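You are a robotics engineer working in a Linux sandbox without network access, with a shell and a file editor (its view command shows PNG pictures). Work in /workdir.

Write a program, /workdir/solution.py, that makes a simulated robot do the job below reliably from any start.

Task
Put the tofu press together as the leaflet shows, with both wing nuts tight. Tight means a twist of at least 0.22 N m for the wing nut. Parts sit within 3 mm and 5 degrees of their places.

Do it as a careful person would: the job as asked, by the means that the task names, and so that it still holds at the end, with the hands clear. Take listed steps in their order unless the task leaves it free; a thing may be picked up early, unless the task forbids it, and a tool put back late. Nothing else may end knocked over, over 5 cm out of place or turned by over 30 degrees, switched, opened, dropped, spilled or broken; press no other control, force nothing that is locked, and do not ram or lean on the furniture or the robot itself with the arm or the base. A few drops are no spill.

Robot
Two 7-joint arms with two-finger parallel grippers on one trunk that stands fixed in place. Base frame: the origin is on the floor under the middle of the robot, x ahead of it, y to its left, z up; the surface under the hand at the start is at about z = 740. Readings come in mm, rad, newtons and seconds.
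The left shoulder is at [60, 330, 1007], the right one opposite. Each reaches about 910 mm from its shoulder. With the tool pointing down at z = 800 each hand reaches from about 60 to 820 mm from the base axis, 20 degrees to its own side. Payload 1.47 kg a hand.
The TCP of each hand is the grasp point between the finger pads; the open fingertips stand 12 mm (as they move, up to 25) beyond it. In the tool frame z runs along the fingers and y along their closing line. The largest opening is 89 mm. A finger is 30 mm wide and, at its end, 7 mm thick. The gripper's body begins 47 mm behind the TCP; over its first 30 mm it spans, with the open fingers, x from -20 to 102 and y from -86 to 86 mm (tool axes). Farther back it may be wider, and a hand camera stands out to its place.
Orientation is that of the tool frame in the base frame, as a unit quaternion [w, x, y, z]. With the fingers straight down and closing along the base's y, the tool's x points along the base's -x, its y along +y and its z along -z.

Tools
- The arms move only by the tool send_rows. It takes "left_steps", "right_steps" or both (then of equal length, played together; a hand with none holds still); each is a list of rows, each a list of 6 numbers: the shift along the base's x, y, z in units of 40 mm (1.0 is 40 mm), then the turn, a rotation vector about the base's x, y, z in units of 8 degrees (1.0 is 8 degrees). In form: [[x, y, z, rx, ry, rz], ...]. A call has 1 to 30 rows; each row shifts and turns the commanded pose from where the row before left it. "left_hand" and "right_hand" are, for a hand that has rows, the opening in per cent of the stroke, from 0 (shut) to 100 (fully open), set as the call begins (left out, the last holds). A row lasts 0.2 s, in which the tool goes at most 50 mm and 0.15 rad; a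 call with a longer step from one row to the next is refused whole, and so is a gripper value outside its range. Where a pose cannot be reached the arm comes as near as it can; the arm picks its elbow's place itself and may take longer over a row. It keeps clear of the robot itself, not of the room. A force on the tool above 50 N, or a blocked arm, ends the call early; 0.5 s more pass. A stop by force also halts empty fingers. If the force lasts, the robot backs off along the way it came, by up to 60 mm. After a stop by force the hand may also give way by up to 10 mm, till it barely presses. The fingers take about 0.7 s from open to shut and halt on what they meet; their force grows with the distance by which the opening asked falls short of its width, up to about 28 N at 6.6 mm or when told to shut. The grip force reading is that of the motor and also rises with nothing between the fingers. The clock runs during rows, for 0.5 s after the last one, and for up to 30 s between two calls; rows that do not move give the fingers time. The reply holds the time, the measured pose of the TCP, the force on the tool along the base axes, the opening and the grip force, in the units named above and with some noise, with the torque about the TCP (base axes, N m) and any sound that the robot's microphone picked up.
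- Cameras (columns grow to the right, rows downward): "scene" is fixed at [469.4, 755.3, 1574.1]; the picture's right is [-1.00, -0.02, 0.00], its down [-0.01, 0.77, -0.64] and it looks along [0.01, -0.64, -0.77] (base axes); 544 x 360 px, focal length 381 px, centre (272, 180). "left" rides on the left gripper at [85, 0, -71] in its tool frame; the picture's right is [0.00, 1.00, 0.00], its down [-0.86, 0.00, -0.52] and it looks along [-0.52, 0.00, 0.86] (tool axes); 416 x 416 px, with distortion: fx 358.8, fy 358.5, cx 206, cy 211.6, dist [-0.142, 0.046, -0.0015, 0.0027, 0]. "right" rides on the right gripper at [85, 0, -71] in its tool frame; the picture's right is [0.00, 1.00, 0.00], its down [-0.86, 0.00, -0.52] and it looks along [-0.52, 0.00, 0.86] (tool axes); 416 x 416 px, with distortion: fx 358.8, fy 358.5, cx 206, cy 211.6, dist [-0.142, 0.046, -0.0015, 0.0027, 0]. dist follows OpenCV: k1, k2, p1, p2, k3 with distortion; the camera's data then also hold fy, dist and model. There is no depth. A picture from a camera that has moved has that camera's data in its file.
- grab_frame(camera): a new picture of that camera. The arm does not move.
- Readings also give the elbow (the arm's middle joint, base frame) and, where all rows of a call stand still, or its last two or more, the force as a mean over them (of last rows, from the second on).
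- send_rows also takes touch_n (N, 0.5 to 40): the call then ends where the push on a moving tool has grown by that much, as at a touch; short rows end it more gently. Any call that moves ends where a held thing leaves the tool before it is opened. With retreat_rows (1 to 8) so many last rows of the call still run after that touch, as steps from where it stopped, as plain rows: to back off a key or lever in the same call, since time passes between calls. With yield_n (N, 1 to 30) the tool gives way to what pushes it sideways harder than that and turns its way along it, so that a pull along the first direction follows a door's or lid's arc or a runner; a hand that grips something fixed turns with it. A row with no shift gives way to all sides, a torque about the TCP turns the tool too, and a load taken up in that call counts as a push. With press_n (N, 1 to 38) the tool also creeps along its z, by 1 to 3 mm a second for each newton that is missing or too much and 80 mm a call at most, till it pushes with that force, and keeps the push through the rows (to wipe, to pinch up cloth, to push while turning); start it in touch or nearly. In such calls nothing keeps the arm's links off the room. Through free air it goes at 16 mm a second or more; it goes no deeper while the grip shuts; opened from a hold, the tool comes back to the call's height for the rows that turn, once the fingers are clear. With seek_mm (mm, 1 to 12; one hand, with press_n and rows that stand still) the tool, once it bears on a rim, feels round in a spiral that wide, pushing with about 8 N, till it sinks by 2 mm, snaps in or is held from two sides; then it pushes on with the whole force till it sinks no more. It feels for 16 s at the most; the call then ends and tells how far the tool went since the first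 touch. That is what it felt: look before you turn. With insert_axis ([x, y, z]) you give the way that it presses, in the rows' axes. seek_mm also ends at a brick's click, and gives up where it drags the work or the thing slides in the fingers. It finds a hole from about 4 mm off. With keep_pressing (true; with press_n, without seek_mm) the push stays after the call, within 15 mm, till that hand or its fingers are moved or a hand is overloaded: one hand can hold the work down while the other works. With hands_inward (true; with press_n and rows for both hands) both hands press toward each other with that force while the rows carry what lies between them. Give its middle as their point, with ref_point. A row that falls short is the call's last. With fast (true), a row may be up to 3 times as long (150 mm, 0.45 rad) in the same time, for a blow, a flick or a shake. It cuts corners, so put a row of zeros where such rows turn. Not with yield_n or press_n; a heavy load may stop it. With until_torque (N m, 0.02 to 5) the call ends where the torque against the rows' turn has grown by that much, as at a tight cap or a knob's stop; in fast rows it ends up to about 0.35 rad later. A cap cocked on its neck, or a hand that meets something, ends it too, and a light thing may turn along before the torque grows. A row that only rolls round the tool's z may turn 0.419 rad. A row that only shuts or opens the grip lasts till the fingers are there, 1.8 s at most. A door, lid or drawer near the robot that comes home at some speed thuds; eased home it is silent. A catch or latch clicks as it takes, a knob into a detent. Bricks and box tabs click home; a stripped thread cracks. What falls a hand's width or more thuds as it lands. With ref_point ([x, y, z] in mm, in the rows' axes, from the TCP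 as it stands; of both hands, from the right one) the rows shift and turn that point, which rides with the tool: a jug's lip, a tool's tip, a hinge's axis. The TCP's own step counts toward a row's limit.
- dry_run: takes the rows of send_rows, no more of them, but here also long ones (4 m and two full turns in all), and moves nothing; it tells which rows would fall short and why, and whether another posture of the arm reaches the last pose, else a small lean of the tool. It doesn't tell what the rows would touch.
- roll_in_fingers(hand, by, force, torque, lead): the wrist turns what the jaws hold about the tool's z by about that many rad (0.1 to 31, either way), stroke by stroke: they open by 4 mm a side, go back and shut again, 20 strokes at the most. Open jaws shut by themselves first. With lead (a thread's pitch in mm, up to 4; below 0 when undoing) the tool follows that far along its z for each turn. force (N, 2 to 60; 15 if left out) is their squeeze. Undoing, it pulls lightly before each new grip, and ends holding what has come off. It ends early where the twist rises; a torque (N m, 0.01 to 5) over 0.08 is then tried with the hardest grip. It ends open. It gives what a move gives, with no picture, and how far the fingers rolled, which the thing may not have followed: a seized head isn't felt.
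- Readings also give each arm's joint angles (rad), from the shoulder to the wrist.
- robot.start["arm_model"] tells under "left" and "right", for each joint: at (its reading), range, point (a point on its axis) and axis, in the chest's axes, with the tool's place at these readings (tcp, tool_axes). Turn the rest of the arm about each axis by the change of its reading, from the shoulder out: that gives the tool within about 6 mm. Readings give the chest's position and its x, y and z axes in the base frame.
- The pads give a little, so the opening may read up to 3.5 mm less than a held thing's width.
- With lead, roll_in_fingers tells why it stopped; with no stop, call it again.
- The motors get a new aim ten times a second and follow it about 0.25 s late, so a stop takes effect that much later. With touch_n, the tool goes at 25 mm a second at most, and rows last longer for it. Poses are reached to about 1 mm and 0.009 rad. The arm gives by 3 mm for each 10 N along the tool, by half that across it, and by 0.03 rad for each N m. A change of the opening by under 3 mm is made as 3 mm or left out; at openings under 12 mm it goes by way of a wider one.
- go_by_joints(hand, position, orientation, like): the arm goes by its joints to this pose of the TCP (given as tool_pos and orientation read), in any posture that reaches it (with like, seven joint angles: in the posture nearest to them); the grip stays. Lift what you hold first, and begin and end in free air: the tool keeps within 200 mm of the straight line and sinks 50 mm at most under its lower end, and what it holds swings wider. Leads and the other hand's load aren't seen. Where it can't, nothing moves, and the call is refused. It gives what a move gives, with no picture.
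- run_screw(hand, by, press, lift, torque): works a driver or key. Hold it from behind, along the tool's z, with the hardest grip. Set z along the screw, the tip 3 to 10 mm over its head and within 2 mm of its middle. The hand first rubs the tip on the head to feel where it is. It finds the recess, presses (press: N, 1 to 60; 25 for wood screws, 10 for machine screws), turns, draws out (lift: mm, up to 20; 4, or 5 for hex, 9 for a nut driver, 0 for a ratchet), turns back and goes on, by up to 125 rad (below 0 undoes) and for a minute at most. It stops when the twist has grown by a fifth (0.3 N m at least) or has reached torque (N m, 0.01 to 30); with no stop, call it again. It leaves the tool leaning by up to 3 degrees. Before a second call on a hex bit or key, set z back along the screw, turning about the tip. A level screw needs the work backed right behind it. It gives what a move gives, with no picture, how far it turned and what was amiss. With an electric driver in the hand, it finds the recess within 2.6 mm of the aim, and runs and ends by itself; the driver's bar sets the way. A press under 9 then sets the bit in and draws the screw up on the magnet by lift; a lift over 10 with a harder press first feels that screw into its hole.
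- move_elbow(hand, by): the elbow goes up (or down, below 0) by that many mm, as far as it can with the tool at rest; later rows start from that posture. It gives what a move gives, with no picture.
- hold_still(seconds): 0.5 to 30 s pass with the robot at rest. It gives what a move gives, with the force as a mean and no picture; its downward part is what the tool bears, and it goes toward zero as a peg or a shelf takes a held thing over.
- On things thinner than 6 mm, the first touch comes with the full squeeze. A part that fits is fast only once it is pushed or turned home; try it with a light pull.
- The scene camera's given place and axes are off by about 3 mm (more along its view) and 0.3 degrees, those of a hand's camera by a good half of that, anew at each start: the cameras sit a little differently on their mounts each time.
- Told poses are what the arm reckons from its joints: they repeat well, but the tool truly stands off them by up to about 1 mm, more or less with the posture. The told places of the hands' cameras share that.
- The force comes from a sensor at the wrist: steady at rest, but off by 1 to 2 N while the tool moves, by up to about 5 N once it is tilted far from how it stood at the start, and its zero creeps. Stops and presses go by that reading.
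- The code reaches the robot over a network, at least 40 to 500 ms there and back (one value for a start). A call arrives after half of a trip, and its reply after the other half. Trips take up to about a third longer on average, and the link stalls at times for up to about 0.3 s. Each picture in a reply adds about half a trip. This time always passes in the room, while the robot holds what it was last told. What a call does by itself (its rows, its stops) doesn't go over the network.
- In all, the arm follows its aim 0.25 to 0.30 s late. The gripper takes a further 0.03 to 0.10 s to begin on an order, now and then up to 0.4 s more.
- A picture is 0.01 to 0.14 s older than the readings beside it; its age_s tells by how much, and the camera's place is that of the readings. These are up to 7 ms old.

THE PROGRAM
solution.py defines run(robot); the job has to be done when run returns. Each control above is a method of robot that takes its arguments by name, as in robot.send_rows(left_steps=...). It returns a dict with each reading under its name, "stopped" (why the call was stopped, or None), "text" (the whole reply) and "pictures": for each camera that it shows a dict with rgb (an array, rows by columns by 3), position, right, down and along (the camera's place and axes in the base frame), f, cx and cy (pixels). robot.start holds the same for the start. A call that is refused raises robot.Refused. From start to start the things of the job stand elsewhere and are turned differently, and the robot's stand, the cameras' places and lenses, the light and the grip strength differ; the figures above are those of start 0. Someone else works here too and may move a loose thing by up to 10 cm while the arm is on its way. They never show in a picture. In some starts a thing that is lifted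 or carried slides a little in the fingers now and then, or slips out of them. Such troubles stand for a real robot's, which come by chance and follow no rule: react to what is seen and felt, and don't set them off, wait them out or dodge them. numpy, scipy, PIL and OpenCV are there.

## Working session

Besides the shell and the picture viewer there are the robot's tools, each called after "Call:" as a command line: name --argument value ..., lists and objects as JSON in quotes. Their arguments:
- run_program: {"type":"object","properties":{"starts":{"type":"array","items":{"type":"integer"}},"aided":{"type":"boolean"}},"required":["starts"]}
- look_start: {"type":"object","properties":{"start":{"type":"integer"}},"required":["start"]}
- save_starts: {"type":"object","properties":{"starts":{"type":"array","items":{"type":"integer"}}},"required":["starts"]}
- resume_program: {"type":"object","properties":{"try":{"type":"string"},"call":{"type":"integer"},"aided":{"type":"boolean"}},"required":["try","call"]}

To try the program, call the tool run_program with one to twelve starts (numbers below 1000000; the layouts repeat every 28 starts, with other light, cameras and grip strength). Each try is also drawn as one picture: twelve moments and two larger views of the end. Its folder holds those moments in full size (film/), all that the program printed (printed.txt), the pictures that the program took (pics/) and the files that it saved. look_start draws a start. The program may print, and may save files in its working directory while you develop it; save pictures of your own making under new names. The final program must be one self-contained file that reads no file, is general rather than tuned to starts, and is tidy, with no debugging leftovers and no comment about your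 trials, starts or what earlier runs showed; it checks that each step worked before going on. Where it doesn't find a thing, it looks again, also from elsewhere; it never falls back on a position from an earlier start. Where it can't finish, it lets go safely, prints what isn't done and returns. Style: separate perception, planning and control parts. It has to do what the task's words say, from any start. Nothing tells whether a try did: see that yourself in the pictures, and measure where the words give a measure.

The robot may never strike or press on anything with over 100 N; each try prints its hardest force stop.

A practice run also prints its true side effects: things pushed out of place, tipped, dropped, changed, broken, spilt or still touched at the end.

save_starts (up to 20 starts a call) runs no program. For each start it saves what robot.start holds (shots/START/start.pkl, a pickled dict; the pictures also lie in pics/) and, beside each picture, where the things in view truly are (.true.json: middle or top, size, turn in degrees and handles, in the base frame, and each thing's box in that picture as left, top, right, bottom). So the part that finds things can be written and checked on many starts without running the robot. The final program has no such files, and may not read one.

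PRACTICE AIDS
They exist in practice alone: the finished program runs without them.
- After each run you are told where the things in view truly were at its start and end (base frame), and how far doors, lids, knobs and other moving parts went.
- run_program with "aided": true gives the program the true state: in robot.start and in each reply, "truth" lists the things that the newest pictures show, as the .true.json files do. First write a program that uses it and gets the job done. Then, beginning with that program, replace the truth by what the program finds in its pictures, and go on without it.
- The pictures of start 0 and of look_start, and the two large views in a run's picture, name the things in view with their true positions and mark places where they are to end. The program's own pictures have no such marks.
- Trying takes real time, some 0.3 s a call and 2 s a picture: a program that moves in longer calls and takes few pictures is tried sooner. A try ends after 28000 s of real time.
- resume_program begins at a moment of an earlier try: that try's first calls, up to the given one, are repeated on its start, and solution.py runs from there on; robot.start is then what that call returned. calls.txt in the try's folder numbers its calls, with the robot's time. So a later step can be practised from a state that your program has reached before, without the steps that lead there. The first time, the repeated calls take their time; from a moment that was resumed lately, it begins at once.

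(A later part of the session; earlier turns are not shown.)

```bash
cd /workdir && awk '{printf "%s:%s%.1f ", $1, ($4=="grab_frame"?"G":($4=="send_rows"?"":$4)), $2-t; t=$2}' runs/040_start1000/calls.txt | tr ' ' '\n' | sed -n 190,560p | tr '\n' ' ' | fold -w 200
```

```text
190:1.1 191:4.0 192:1.5 193:2.9 194:G0.1 195:G0.2 196:5.5 197:4.0 198:2.9 199:G0.1 200:1.9 201:2.9 202:1.7 203:2.1 204:1.3 205:7.0 206:1.1 207:3.7 208:G0.1 209:G0.2 210:3.1 211:G0.1 212:G0.2 213:1.9 2
14:1.1 215:6.7 216:1.5 217:2.9 218:G0.1 219:G0.2 220:5.2 221:4.8 222:2.8 223:G0.1 224:1.9 225:2.9 226:1.5 227:2.0 228:1.6 229:1.3 230:1.3 231:1.9 232:G0.1 233:3.3 234:G0.1 235:6.9 236:1.1 237:G0.1 238
:3.7 239:G0.2 240:4.2 241:G0.1 242:4.3 243:G0.1 244:5.0 245:2.2 246:G0.1 247:2.7 248:2.9 249:1.6 250:2.1 251:1.3 252:2.6 253:6.3 254:3.6 255:G0.2 256:G0.2 257:3.0 258:G0.1 259:G0.2 260:1.9 261:1.1 262
:1.1 263:1.1 264:1.0 265:6.7 266:1.5 267:2.9 268:G0.1 269:G0.2 270:6.4 271:3.9 272:2.2 273:G0.1 274:1.9 275:2.9 276:1.4 277:2.1 278:3.3 279:3.6 280:G0.1 281:G0.2 282:3.1 283:G0.1 284:G0.2 285:1.9 286:
1.1 287:1.1 288:1.0 289:1.1 290:5.0 291:1.5 292:2.7 293:G0.1 294:G0.2 295:6.3 296:2.4 297:2.5 298:G0.1 299:6.0 300:2.0 301:G0.1 302:7.2 303:2.0 304:G0.1 305:8.0 306:2.7 307:2.1 308:G0.1 309:6.7 310:G0
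.1 311:4.3 312:G0.1 313:9.1 314:2.0 315:G0.2 316:1.8 317:1.1 318:2.9 319:1.4 320:2.1 321:3.5 322:6.4 323:G0.2 324:G0.2 325:3.1 326:G0.2 327:G0.2 328:1.9 329:1.0 330:1.1 331:1.1 332:1.1 333:2.7 334:1.7
 335:2.9 336:G0.1 337:G0.2 338:6.4 339:5.2 340:1.8 341:G0.2 342:1.8 343:2.9 344:1.5 345:2.6 346:1.3 347:3.5 348:6.5 349:G0.1 350:G0.2 351:3.2 352:G0.1 353:G0.2 354:1.9 355:2.7 356:1.5 357:2.9 358:G0.1
 359:G0.2 360:5.1 361:6.2 362:2.2 363:G0.1 364:3.3 365:G0.1 366:6.9 367:1.5 368:G0.1 369:6.4 370:G0.1 371:2.7 372:G0.1 373:4.3 374:G0.1 375:3.0 376:2.5 377:G0.1 378:1.9 379:2.9 380:1.7 381:2.1 382:1.1
 383:2.3 384:3.6 385:G0.2 386:G0.2 387:3.1 388:G0.1 389:G0.2 390:1.9 391:1.1 392:1.1 393:1.0 394:1.1 395:1.6 396:3.5 397:5.1 398:1.0 399:2.2 400:1.5 401:2.8 402:G0.1 403:8.0 404:G0.2 405:2.3 406:2.1 4
07:1.1 408:1.0 409:1.1 410:1.1 411:1.1 412:2.1 413:3.0 414:2.0 415:2.8 416:1.7 417:2.7 418:1.7 419:2.8 420:1.7 421:2.9 422:1.7 423:2.9 424:1.7 425:2.7 426:1.7 427:2.9 428:1.7 429:3.6 430:2.5 431:2.9 4
32:1.7 433:2.9 434:1.7 435:2.8 436:1.7 437:2.9 438:1.7 439:2.9 440:1.7 441:3.3 442:1.6 443:2.9 444:1.7 445:2.9 446:2.5 447:2.1 448:4.0 449:2.2 450:G0.1 451:1.9 452:2.9 453:1.5 454:1.0 455:1.3 456:1.3 
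457:1.3 458:1.1 459:1.5 460:2.1 461:1.1 462:3.9 463:3.1 464:1.5 465:1.0 466:1.3 467:1.3 468:move_elbow2.0 469:5.5 470:2.1 471:3.6 472:1.5 473:2.9 474:move_elbow1.9 475:2.2 476:G0.2 477:4.3 478:G0.1 47
9:2.7 480:G0.1 481:3.5 482:2.1 483:G0.2 484:6.8 485:1.1 486:G0.1 487:2.7 488:G0.1 489:8.8 490:G0.1 491:1.9 492:2.9 493:1.6 494:2.1 495:7.0 496:1.5 497:2.9 498:3.6 499:1.5 500:2.9 501:2.1 502:G0.2 503:
3.6 504:G0.4 505:4.6 506:G0.1 507:3.8 508:2.0 509:G0.1 510:3.7 511:G0.1 512:6.1 513:G0.1 514:6.5 515:5.1 516:2.1 517:G0.1 518:1.9 519:2.9 520:1.4 521:2.1 522:3.3 523:4.2 524:G0.1 525:G0.2 526:3.1 527:
G0.1 528:G0.2 529:2.0 530:1.1 531:1.1 532:1.1 533:1.1 534:1.6 535:4.1 536:5.3 537:1.1 538:2.1 539:1.5 540:2.7 541:G0.1 542:7.8 543:G0.1 544:2.7 545:1.9 546:1.1 547:1.9 548:2.8 549:1.7 550:2.8 551:1.7 
552:2.7 553:1.7 554:2.9 555:1.7 556:2.8 557:1.7 558:2.9 559:1.7 560:2.9 
```

```bash
cd /workdir && cmp solution.py tmp/final_v1.py && echo same && wc -l solution.py
```

```text
same
2633 solution.py
```

Call:
run_program --starts '[1035,1010,1015]'

```text
start 1035: the program ran to its end; ended at 2692 s after 1098 calls; force stops 0; side effects: none; picture: runs/041_start1035/film.png
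truly, at the start (base frame, mm): drain plate middle [455.0, 345.0, 765.0], turned -90.0 degrees; long wall middle [545.0, 345.0, 788.0], turned -90.0 degrees; long wall middle [625.0, 345.0, 788.0], turned -90.0 degrees; short wall middle [475.0, -195.0, 780.0], turned -90.0 degrees; short wall middle [550.0, -195.0, 780.0], turned -90.0 degrees; short wall middle [625.0, -195.0, 780.0], turned -90.0 degrees; pressing lid middle [500.0, -320.0, 791.0], turned -90.0 degrees; pressing lid middle [600.0, -397.0, 785.0], turned -99.0 degrees; press bar middle [692.0, 77.0, 755.0], turned 89.0 degrees; nylon washer middle [607.0, -43.0, 758.0], turned 83.0 degrees; nylon washer middle [394.0, 209.0, 758.0], turned -123.0 degrees; wing nut middle [425.0, -323.0, 762.0], turned -28.0 degrees; wing nut middle [405.0, -250.0, 765.0], turned -90.0 degrees; press base middle [500.0, 50.0, 823.0], turned -90.0 degrees; tofu press board middle [500.0, 50.0, 753.0], turned -90.0 degrees
truly, at the end (base frame, mm): drain plate middle [498.0, 49.0, 780.0], turned 90.0 degrees; long wall middle [463.0, 49.0, 802.0], turned 90.0 degrees; long wall middle [533.0, 50.0, 802.0], turned 90.0 degrees; short wall middle [498.0, 50.0, 810.0], turned 0.0 degrees; short wall middle [499.0, -28.0, 810.0], turned -180.0 degrees; short wall middle [498.0, 128.0, 810.0], turned -180.0 degrees; pressing lid middle [499.0, 11.0, 821.0], turned 91.0 degrees; pressing lid middle [497.0, 89.0, 821.0], turned 90.0 degrees; press bar middle [498.0, 50.0, 867.0], turned -90.0 degrees; nylon washer middle [498.0, -75.0, 880.0], turned 80.0 degrees; nylon washer middle [498.0, 175.0, 880.0], turned -88.0 degrees; wing nut middle [498.0, 175.0, 895.0], turned 115.0 degrees; wing nut middle [499.0, -75.0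, 895.0], turned 126.0 degrees
The press is together and tight.

start 1010: the program ran to its end; ended at 1828 s after 787 calls; force stops 1, the hardest at 50 N; side effects: none; picture: runs/041_start1010/film.png
truly, at the start (base frame, mm): drain plate middle [605.0, 295.0, 765.0], turned -90.0 degrees; long wall middle [695.0, 295.0, 788.0], turned -90.0 degrees; long wall middle [775.0, 295.0, 788.0], turned -90.0 degrees; short wall middle [625.0, -245.0, 780.0], turned -90.0 degrees; short wall middle [700.0, -245.0, 780.0], turned -90.0 degrees; short wall middle [775.0, -245.0, 780.0], turned -90.0 degrees; pressing lid middle [494.0, -231.0, 791.0], turned -115.0 degrees; pressing lid middle [758.0, -394.0, 791.0], turned -105.0 degrees; press bar middle [775.0, 0.0, 763.0], turned -90.0 degrees; nylon washer middle [530.0, 246.0, 758.0], turned 78.0 degrees; nylon washer middle [455.0, 145.0, 744.0], turned 20.0 degrees; wing nut middle [474.0, 7.0, 750.0], turned -154.0 degrees; wing nut middle [555.0, -300.0, 765.0], turned -90.0 degrees; press base middle [650.0, 0.0, 823.0], turned -90.0 degrees; tofu press board middle [650.0, 0.0, 753.0], turned -90.0 degrees
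truly, at the end (base frame, mm): drain plate middle [652.0, -1.0, 780.0], turned -90.0 degrees; long wall middle [617.0, -1.0, 802.0], turned -91.0 degrees; long wall middle [687.0, -2.0, 802.0], turned -91.0 degrees; short wall middle [652.0, -1.0, 810.0], turned -1.0 degrees; short wall middle [653.0, 77.0, 810.0], turned 179.0 degrees; short wall middle [651.0, -79.0, 810.0], turned 179.0 degrees; pressing lid middle [652.0, -39.0, 821.0], turned -91.0 degrees; pressing lid middle [653.0, 39.0, 821.0], turned -91.0 degrees; press bar middle [652.0, -1.0, 867.0], turned -91.0 degrees; nylon washer middle [649.0, -125.0, 880.0], turned 97.0 degrees; nylon washer middle [654.0, 124.0, 880.0], turned -59.0 degrees; wing nut middle [654.0, 124.0, 895.0], turned -166.0 degrees; wing nut middle [650.0, -126.0, 895.0], turned 97.0 degrees
Trying again: the pressing lid is not where it was.
Trying again: the wing nut is not where it was.
The press is together and tight.

start 1015: the program ran to its end; ended at 1614 s after 746 calls; force stops 0; side effects: none; picture: runs/041_start1015/film.png
truly, at the start (base frame, mm): drain plate middle [455.0, 245.0, 765.0], turned -90.0 degrees; long wall middle [545.0, 245.0, 788.0], turned -90.0 degrees; long wall middle [625.0, 245.0, 788.0], turned -90.0 degrees; short wall middle [475.0, -295.0, 780.0], turned -90.0 degrees; short wall middle [550.0, -295.0, 780.0], turned -90.0 degrees; short wall middle [625.0, -295.0, 780.0], turned -90.0 degrees; pressing lid middle [421.0, -273.0, 791.0], turned -96.0 degrees; pressing lid middle [390.0, -454.0, 791.0], turned 151.0 degrees; press bar middle [625.0, -50.0, 763.0], turned -90.0 degrees; nylon washer middle [328.0, -248.0, 752.0], turned 99.0 degrees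; nylon washer middle [667.0, -262.0, 752.0], turned -34.0 degrees; wing nut middle [322.0, -44.0, 747.0], turned -118.0 degrees; wing nut middle [405.0, -350.0, 765.0], turned -90.0 degrees; press base middle [500.0, -50.0, 823.0], turned -90.0 degrees; tofu press board middle [500.0, -50.0, 753.0], turned -90.0 degrees
truly, at the end (base frame, mm): drain plate middle [501.0, -51.0, 780.0], turned -90.0 degrees; long wall middle [466.0, -50.0, 802.0], turned -90.0 degrees; long wall middle [536.0, -50.0, 802.0], turned -90.0 degrees; short wall middle [501.0, -50.0, 810.0], turned -1.0 degrees; short wall middle [502.0, 28.0, 810.0], turned 180.0 degrees; short wall middle [501.0, -128.0, 810.0], turned -1.0 degrees; pressing lid middle [502.0, -11.0, 821.0], turned -90.0 degrees; pressing lid middle [501.0, -89.0, 821.0], turned -91.0 degrees; press bar middle [502.0, -50.0, 867.0], turned -90.0 degrees; nylon washer middle [501.0, -175.0, 880.0], turned 61.0 degrees; nylon washer middle [502.0, 75.0, 880.0], turned 106.0 degrees; wing nut middle [502.0, 75.0, 895.0], turned -120.0 degrees; wing nut middle [500.0, -175.0, 895.0], turned 70.0 degrees
Trying again: the pressing lid is not where it was.
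Trying again: the fingers met something short of the nylon washer.
The press is together and tight.
```

View /workdir/runs/041_start1035/film.png

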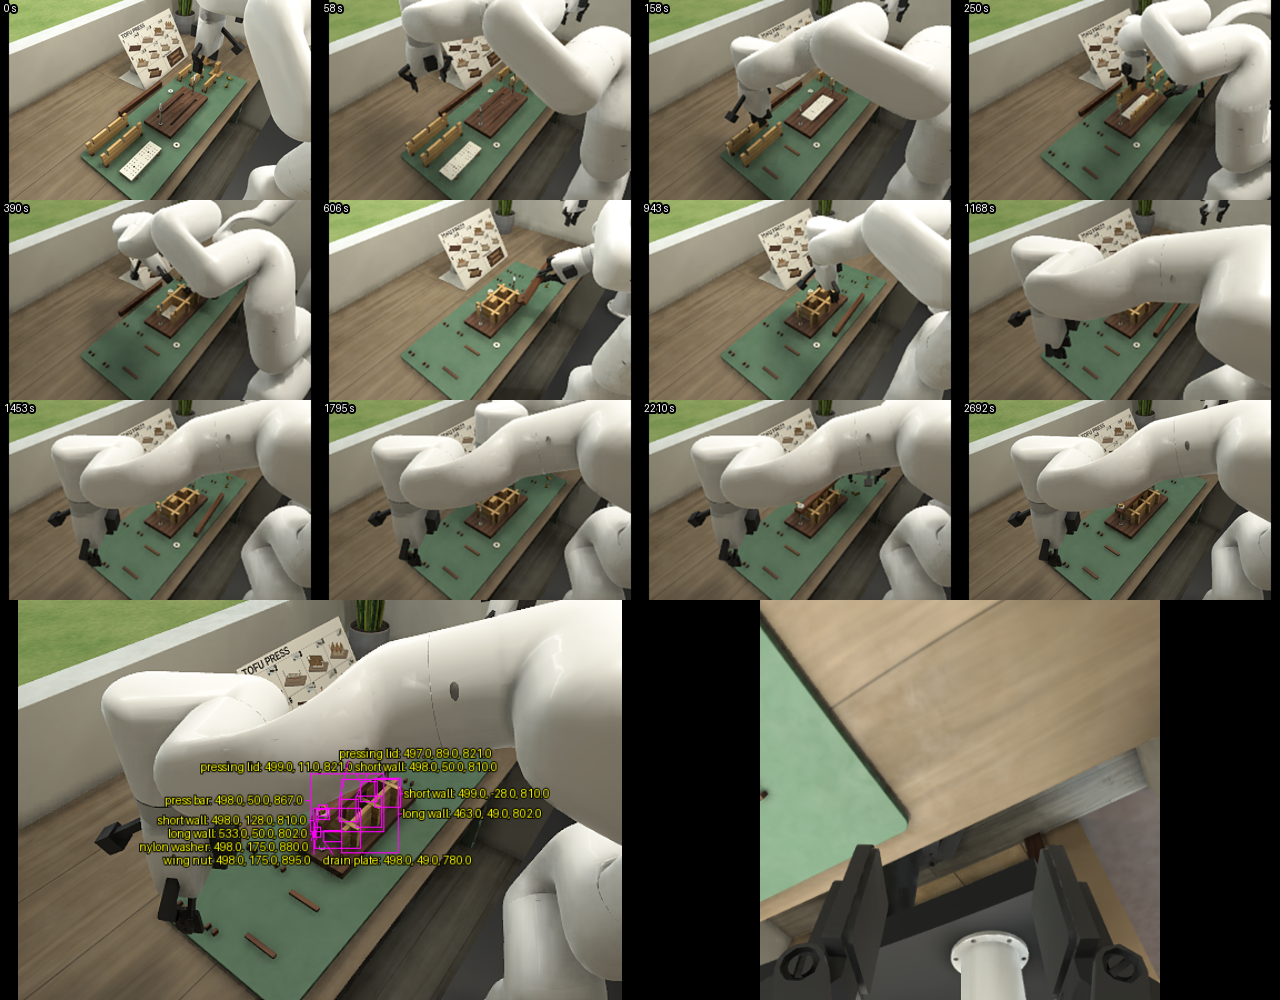

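View /workdir/runs/041_start1010/film.png

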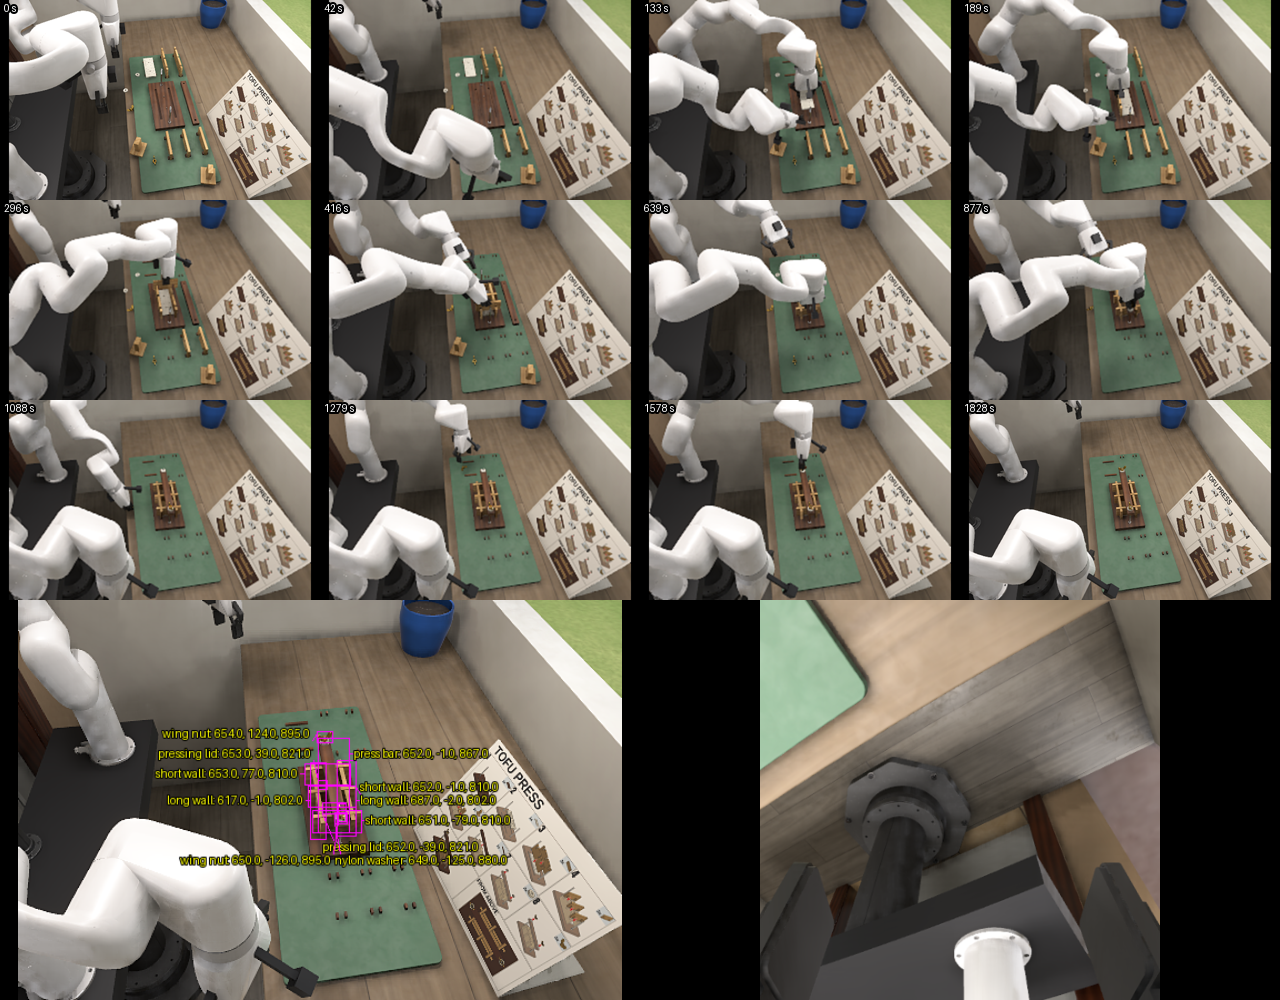

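View /workdir/runs/041_start1015/film.png

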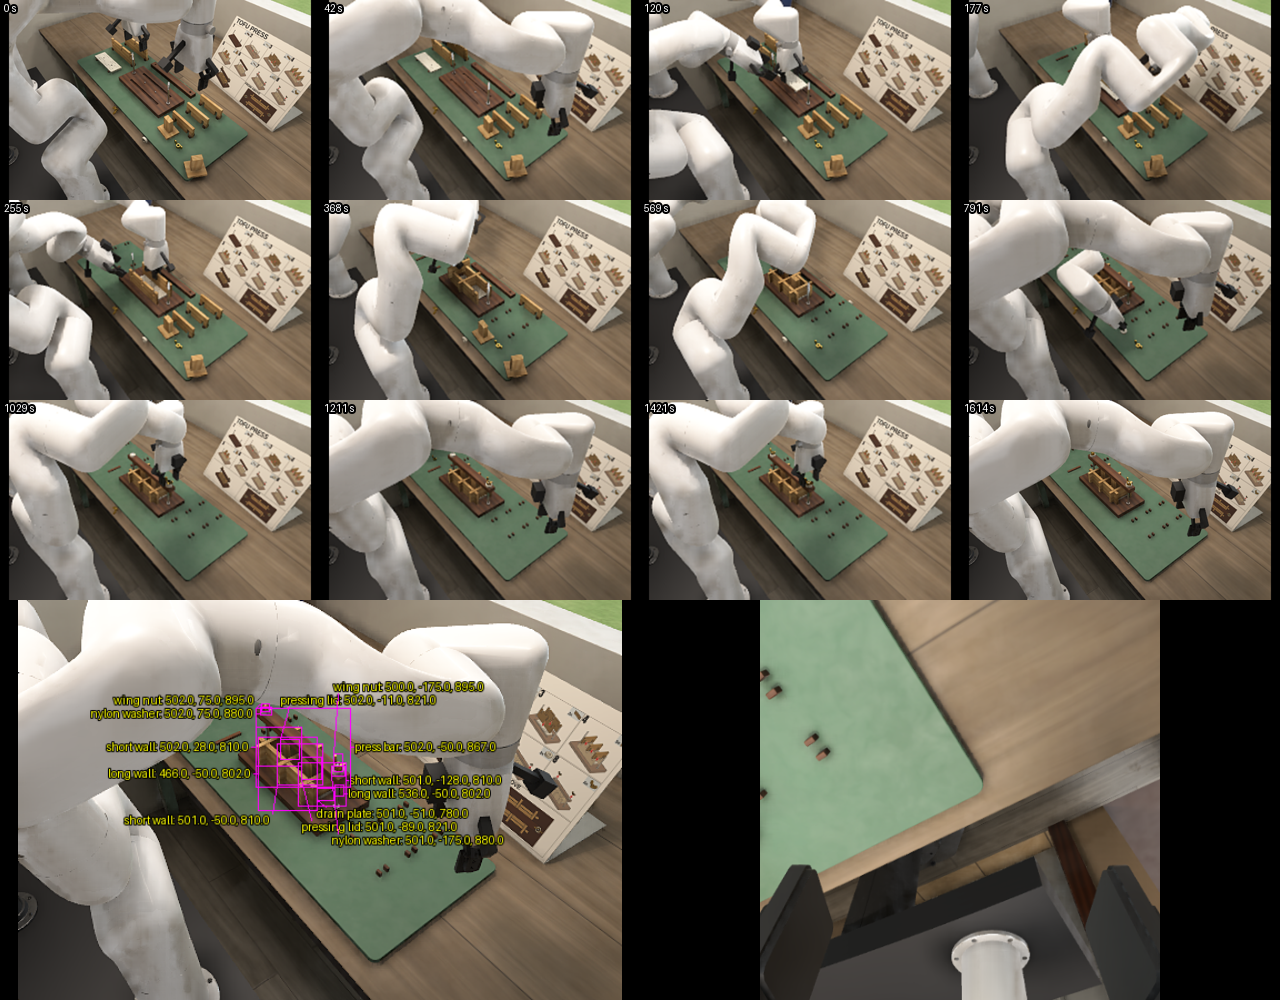

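```bash
cd /workdir; ls runs/041_start1010; head -5 runs/041_start1010/calls.txt; grep -n -i -E "stop|force" runs/041_start1010/calls.txt | head; cat runs/041_start1010/printed.txt
```

```text
calls.txt
film
film.png
pics
printed.txt
solution.py
1 6.5 s send_rows
2 8.8 s send_rows
3 9.1 s grab_frame
4 16.8 s send_rows
5 20.7 s send_rows
Trying again: the pressing lid is not where it was.
Trying again: the wing nut is not where it was.
The press is together and tight.
```

Call:
run_program --starts '[1029,1032,1024,1003]'

```text
start 1029: the program ran to its end; ended at 1620 s after 778 calls; force stops 0; side effects: none; picture: runs/042_start1029/film.png
truly, at the start (base frame, mm): drain plate middle [405.0, 295.0, 765.0], turned -90.0 degrees; long wall middle [495.0, 295.0, 788.0], turned -90.0 degrees; long wall middle [575.0, 295.0, 788.0], turned -90.0 degrees; short wall middle [425.0, -245.0, 780.0], turned -90.0 degrees; short wall middle [500.0, -245.0, 780.0], turned -90.0 degrees; short wall middle [575.0, -245.0, 780.0], turned -90.0 degrees; pressing lid middle [503.0, -443.0, 786.0], turned -124.0 degrees; pressing lid middle [367.0, -386.0, 791.0], turned -178.0 degrees; press bar middle [575.0, 0.0, 763.0], turned -90.0 degrees; nylon washer middle [297.0, 24.0, 758.0], turned -108.0 degrees; nylon washer middle [282.0, -65.0, 752.0], turned 29.0 degrees; wing nut middle [623.0, -333.0, 748.0], turned 64.0 degrees; wing nut middle [355.0, -300.0, 765.0], turned -90.0 degrees; press base middle [450.0, 0.0, 823.0], turned -90.0 degrees; tofu press board middle [450.0, 0.0, 753.0], turned -90.0 degrees; tofu press leaflet middle [815.0, -280.0, 873.0], turned -89.0 degrees
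truly, at the end (base frame, mm): drain plate middle [450.0, 1.0, 780.0], turned 90.0 degrees; long wall middle [415.0, 1.0, 802.0], turned 90.0 degrees; long wall middle [485.0, 1.0, 802.0], turned -90.0 degrees; short wall middle [450.0, 79.0, 810.0], turned -180.0 degrees; short wall middle [450.0, 1.0, 810.0], turned -180.0 degrees; short wall middle [450.0, -77.0, 810.0], turned -180.0 degrees; pressing lid middle [451.0, -38.0, 821.0], turned 90.0 degrees; pressing lid middle [450.0, 40.0, 821.0], turned -90.0 degrees; press bar middle [450.0, 1.0, 867.0], turned -90.0 degrees; nylon washer middle [449.0, 125.0, 880.0], turned -130.0 degrees; nylon washer middle [449.0, -124.0, 880.0], turned -79.0 degrees; wing nut middle [450.0, -124.0, 895.0], turned -53.0 degrees; wing nut middle [450.0, 126.0, 895.0], turned 12.0 degrees
The press is together and tight.

start 1032: the program ran to its end; ended at 1493 s after 703 calls; force stops 0; side effects: none; picture: runs/042_start1032/film.png
truly, at the start (base frame, mm): drain plate middle [355.0, 395.0, 765.0], turned -90.0 degrees; long wall middle [445.0, 395.0, 788.0], turned -90.0 degrees; long wall middle [525.0, 395.0, 788.0], turned -90.0 degrees; short wall middle [375.0, -145.0, 780.0], turned -90.0 degrees; short wall middle [450.0, -145.0, 780.0], turned -90.0 degrees; short wall middle [525.0, -145.0, 780.0], turned -90.0 degrees; pressing lid middle [390.0, -345.0, 786.0], turned -155.0 degrees; pressing lid middle [505.0, -306.0, 791.0], turned 31.0 degrees; press bar middle [525.0, 100.0, 763.0], turned -90.0 degrees; nylon washer middle [593.0, 131.0, 744.0], turned -100.0 degrees; nylon washer middle [232.0, -102.0, 751.0], turned -31.0 degrees; wing nut middle [316.0, -314.0,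 762.0], turned 103.0 degrees; wing nut middle [305.0, -200.0, 765.0], turned -90.0 degrees; press base middle [400.0, 100.0, 823.0], turned -90.0 degrees; tofu press board middle [400.0, 100.0, 753.0], turned -90.0 degrees; tofu press leaflet middle [759.0, -171.0, 873.0], turned -103.0 degrees
truly, at the end (base frame, mm): drain plate middle [400.0, 100.0, 780.0], turned -90.0 degrees; long wall middle [365.0, 100.0, 802.0], turned -90.0 degrees; long wall middle [435.0, 100.0, 802.0], turned 90.0 degrees; short wall middle [400.0, 22.0, 810.0], turned 180.0 degrees; short wall middle [400.0, 100.0, 810.0], turned 180.0 degrees; short wall middle [401.0, 178.0, 810.0], turned 180.0 degrees; pressing lid middle [401.0, 139.0, 821.0], turned -90.0 degrees; pressing lid middle [401.0, 61.0, 821.0], turned 89.0 degrees; press bar middle [400.0, 100.0, 867.0], turned -90.0 degrees; nylon washer middle [399.0, -25.0, 880.0], turned -109.0 degrees; nylon washer middle [401.0, 225.0, 880.0], turned -128.0 degrees; wing nut middle [401.0, 225.0, 895.0], turned 102.0 degrees; wing nut middle [400.0, -25.0, 895.0], turned 52.0 degrees
Trying another viewpoint: no free way for the hand.
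Trying again: the fingers closed to 16 mm on the wing nut.
Trying again: the left hand came to rest 12 mm and 29 degrees from its aim.
The press is together and tight.

start 1024: the program ran to its end; ended at 1844 s after 879 calls; force stops 0; side effects: none; picture: runs/042_start1024/film.png
truly, at the start (base frame, mm): drain plate middle [505.0, 395.0, 765.0], turned -90.0 degrees; long wall middle [595.0, 395.0, 788.0], turned -90.0 degrees; long wall middle [675.0, 395.0, 788.0], turned -90.0 degrees; short wall middle [525.0, -145.0, 780.0], turned -90.0 degrees; short wall middle [600.0, -145.0, 780.0], turned -90.0 degrees; short wall middle [676.0, -137.0, 780.0], turned -90.0 degrees; pressing lid middle [366.0, -43.0, 785.0], turned -88.0 degrees; pressing lid middle [462.0, -273.0, 791.0], turned -98.0 degrees; press bar middle [774.0, -100.0, 749.0], turned -110.0 degrees; nylon washer middle [723.0, 103.0, 744.0], turned -27.0 degrees; nylon washer middle [413.0, 336.0, 758.0], turned -29.0 degrees; wing nut middle [382.0, -191.0, 750.0], turned 108.0 degrees; wing nut middle [455.0, -200.0, 765.0], turned -90.0 degrees; press base middle [550.0, 100.0, 823.0], turned -90.0 degrees; tofu press board middle [550.0, 100.0, 753.0], turned -90.0 degrees
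truly, at the end (base frame, mm): long wall middle [519.0, 100.0, 802.0], turned -88.0 degrees; long wall middle [589.0, 102.0, 802.0], turned -88.0 degrees; short wall middle [554.0, 100.0, 810.0], turned 2.0 degrees; short wall middle [557.0, 23.0, 810.0], turned -178.0 degrees; short wall middle [551.0, 179.0, 810.0], turned -178.0 degrees; pressing lid middle [553.0, 139.0, 821.0], turned -88.0 degrees; pressing lid middle [555.0, 62.0, 821.0], turned -88.0 degrees; press bar middle [554.0, 101.0, 867.0], turned -88.0 degrees; nylon washer middle [558.0, -24.0, 881.0], turned -50.0 degrees; nylon washer middle [549.0, 226.0, 880.0], turned -175.0 degrees; wing nut middle [549.0, 226.0, 894.0], turned 108.0 degrees; wing nut middle [559.0, -24.0, 896.0], turned 158.0 degrees
Trying again: the pressing lid is not held as it should be.
Trying again: the wing nut has slipped out.
The press is together and tight.

start 1003: the program ran to its end; ended at 1761 s after 850 calls; force stops 0; side effects: none; picture: runs/042_start1003/film.png
truly, at the start (base frame, mm): drain plate middle [455.0, 445.0, 765.0], turned -90.0 degrees; long wall middle [545.0, 445.0, 788.0], turned -90.0 degrees; long wall middle [625.0, 445.0, 788.0], turned -90.0 degrees; short wall middle [475.0, -95.0, 780.0], turned -90.0 degrees; short wall middle [550.0, -95.0, 780.0], turned -90.0 degrees; short wall middle [625.0, -95.0, 780.0], turned -90.0 degrees; pressing lid middle [520.0, -237.0, 791.0], turned 42.0 degrees; pressing lid middle [629.0, -261.0, 791.0], turned -47.0 degrees; press bar middle [625.0, 150.0, 763.0], turned -90.0 degrees; nylon washer middle [351.0, 198.0, 758.0], turned 59.0 degrees; nylon washer middle [367.0, 27.0, 758.0], turned 126.0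 degrees; wing nut middle [328.0, -148.0, 750.0], turned 145.0 degrees; wing nut middle [405.0, -150.0, 765.0], turned -90.0 degrees; press base middle [500.0, 150.0, 823.0], turned -90.0 degrees; tofu press board middle [500.0, 150.0, 753.0], turned -90.0 degrees
truly, at the end (base frame, mm): drain plate middle [500.0, 150.0, 780.0], turned 90.0 degrees; long wall middle [465.0, 150.0, 802.0], turned 90.0 degrees; long wall middle [535.0, 150.0, 802.0], turned 90.0 degrees; short wall middle [500.0, 149.0, 810.0], turned 0.0 degrees; short wall middle [500.0, 228.0, 810.0], turned -180.0 degrees; short wall middle [500.0, 72.0, 810.0], turned 0.0 degrees; pressing lid middle [501.0, 110.0, 821.0], turned 90.0 degrees; pressing lid middle [500.0, 188.0, 821.0], turned 90.0 degrees; press bar middle [499.0, 149.0, 867.0], turned -90.0 degrees; nylon washer middle [498.0, 25.0, 880.0], turned -63.0 degrees; nylon washer middle [500.0, 274.0, 879.0], turned -146.0 degrees; wing nut middle [500.0, 275.0, 894.0], turned 40.0 degrees; wing nut middle [499.0, 25.0, 895.0], turned -31.0 degrees; press base middle [500.0, 150.0, 823.0], turned -90.0 degrees; tofu press board middle [500.0, 150.0, 753.0], turned -90.0 degrees
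The press is together and tight.
```

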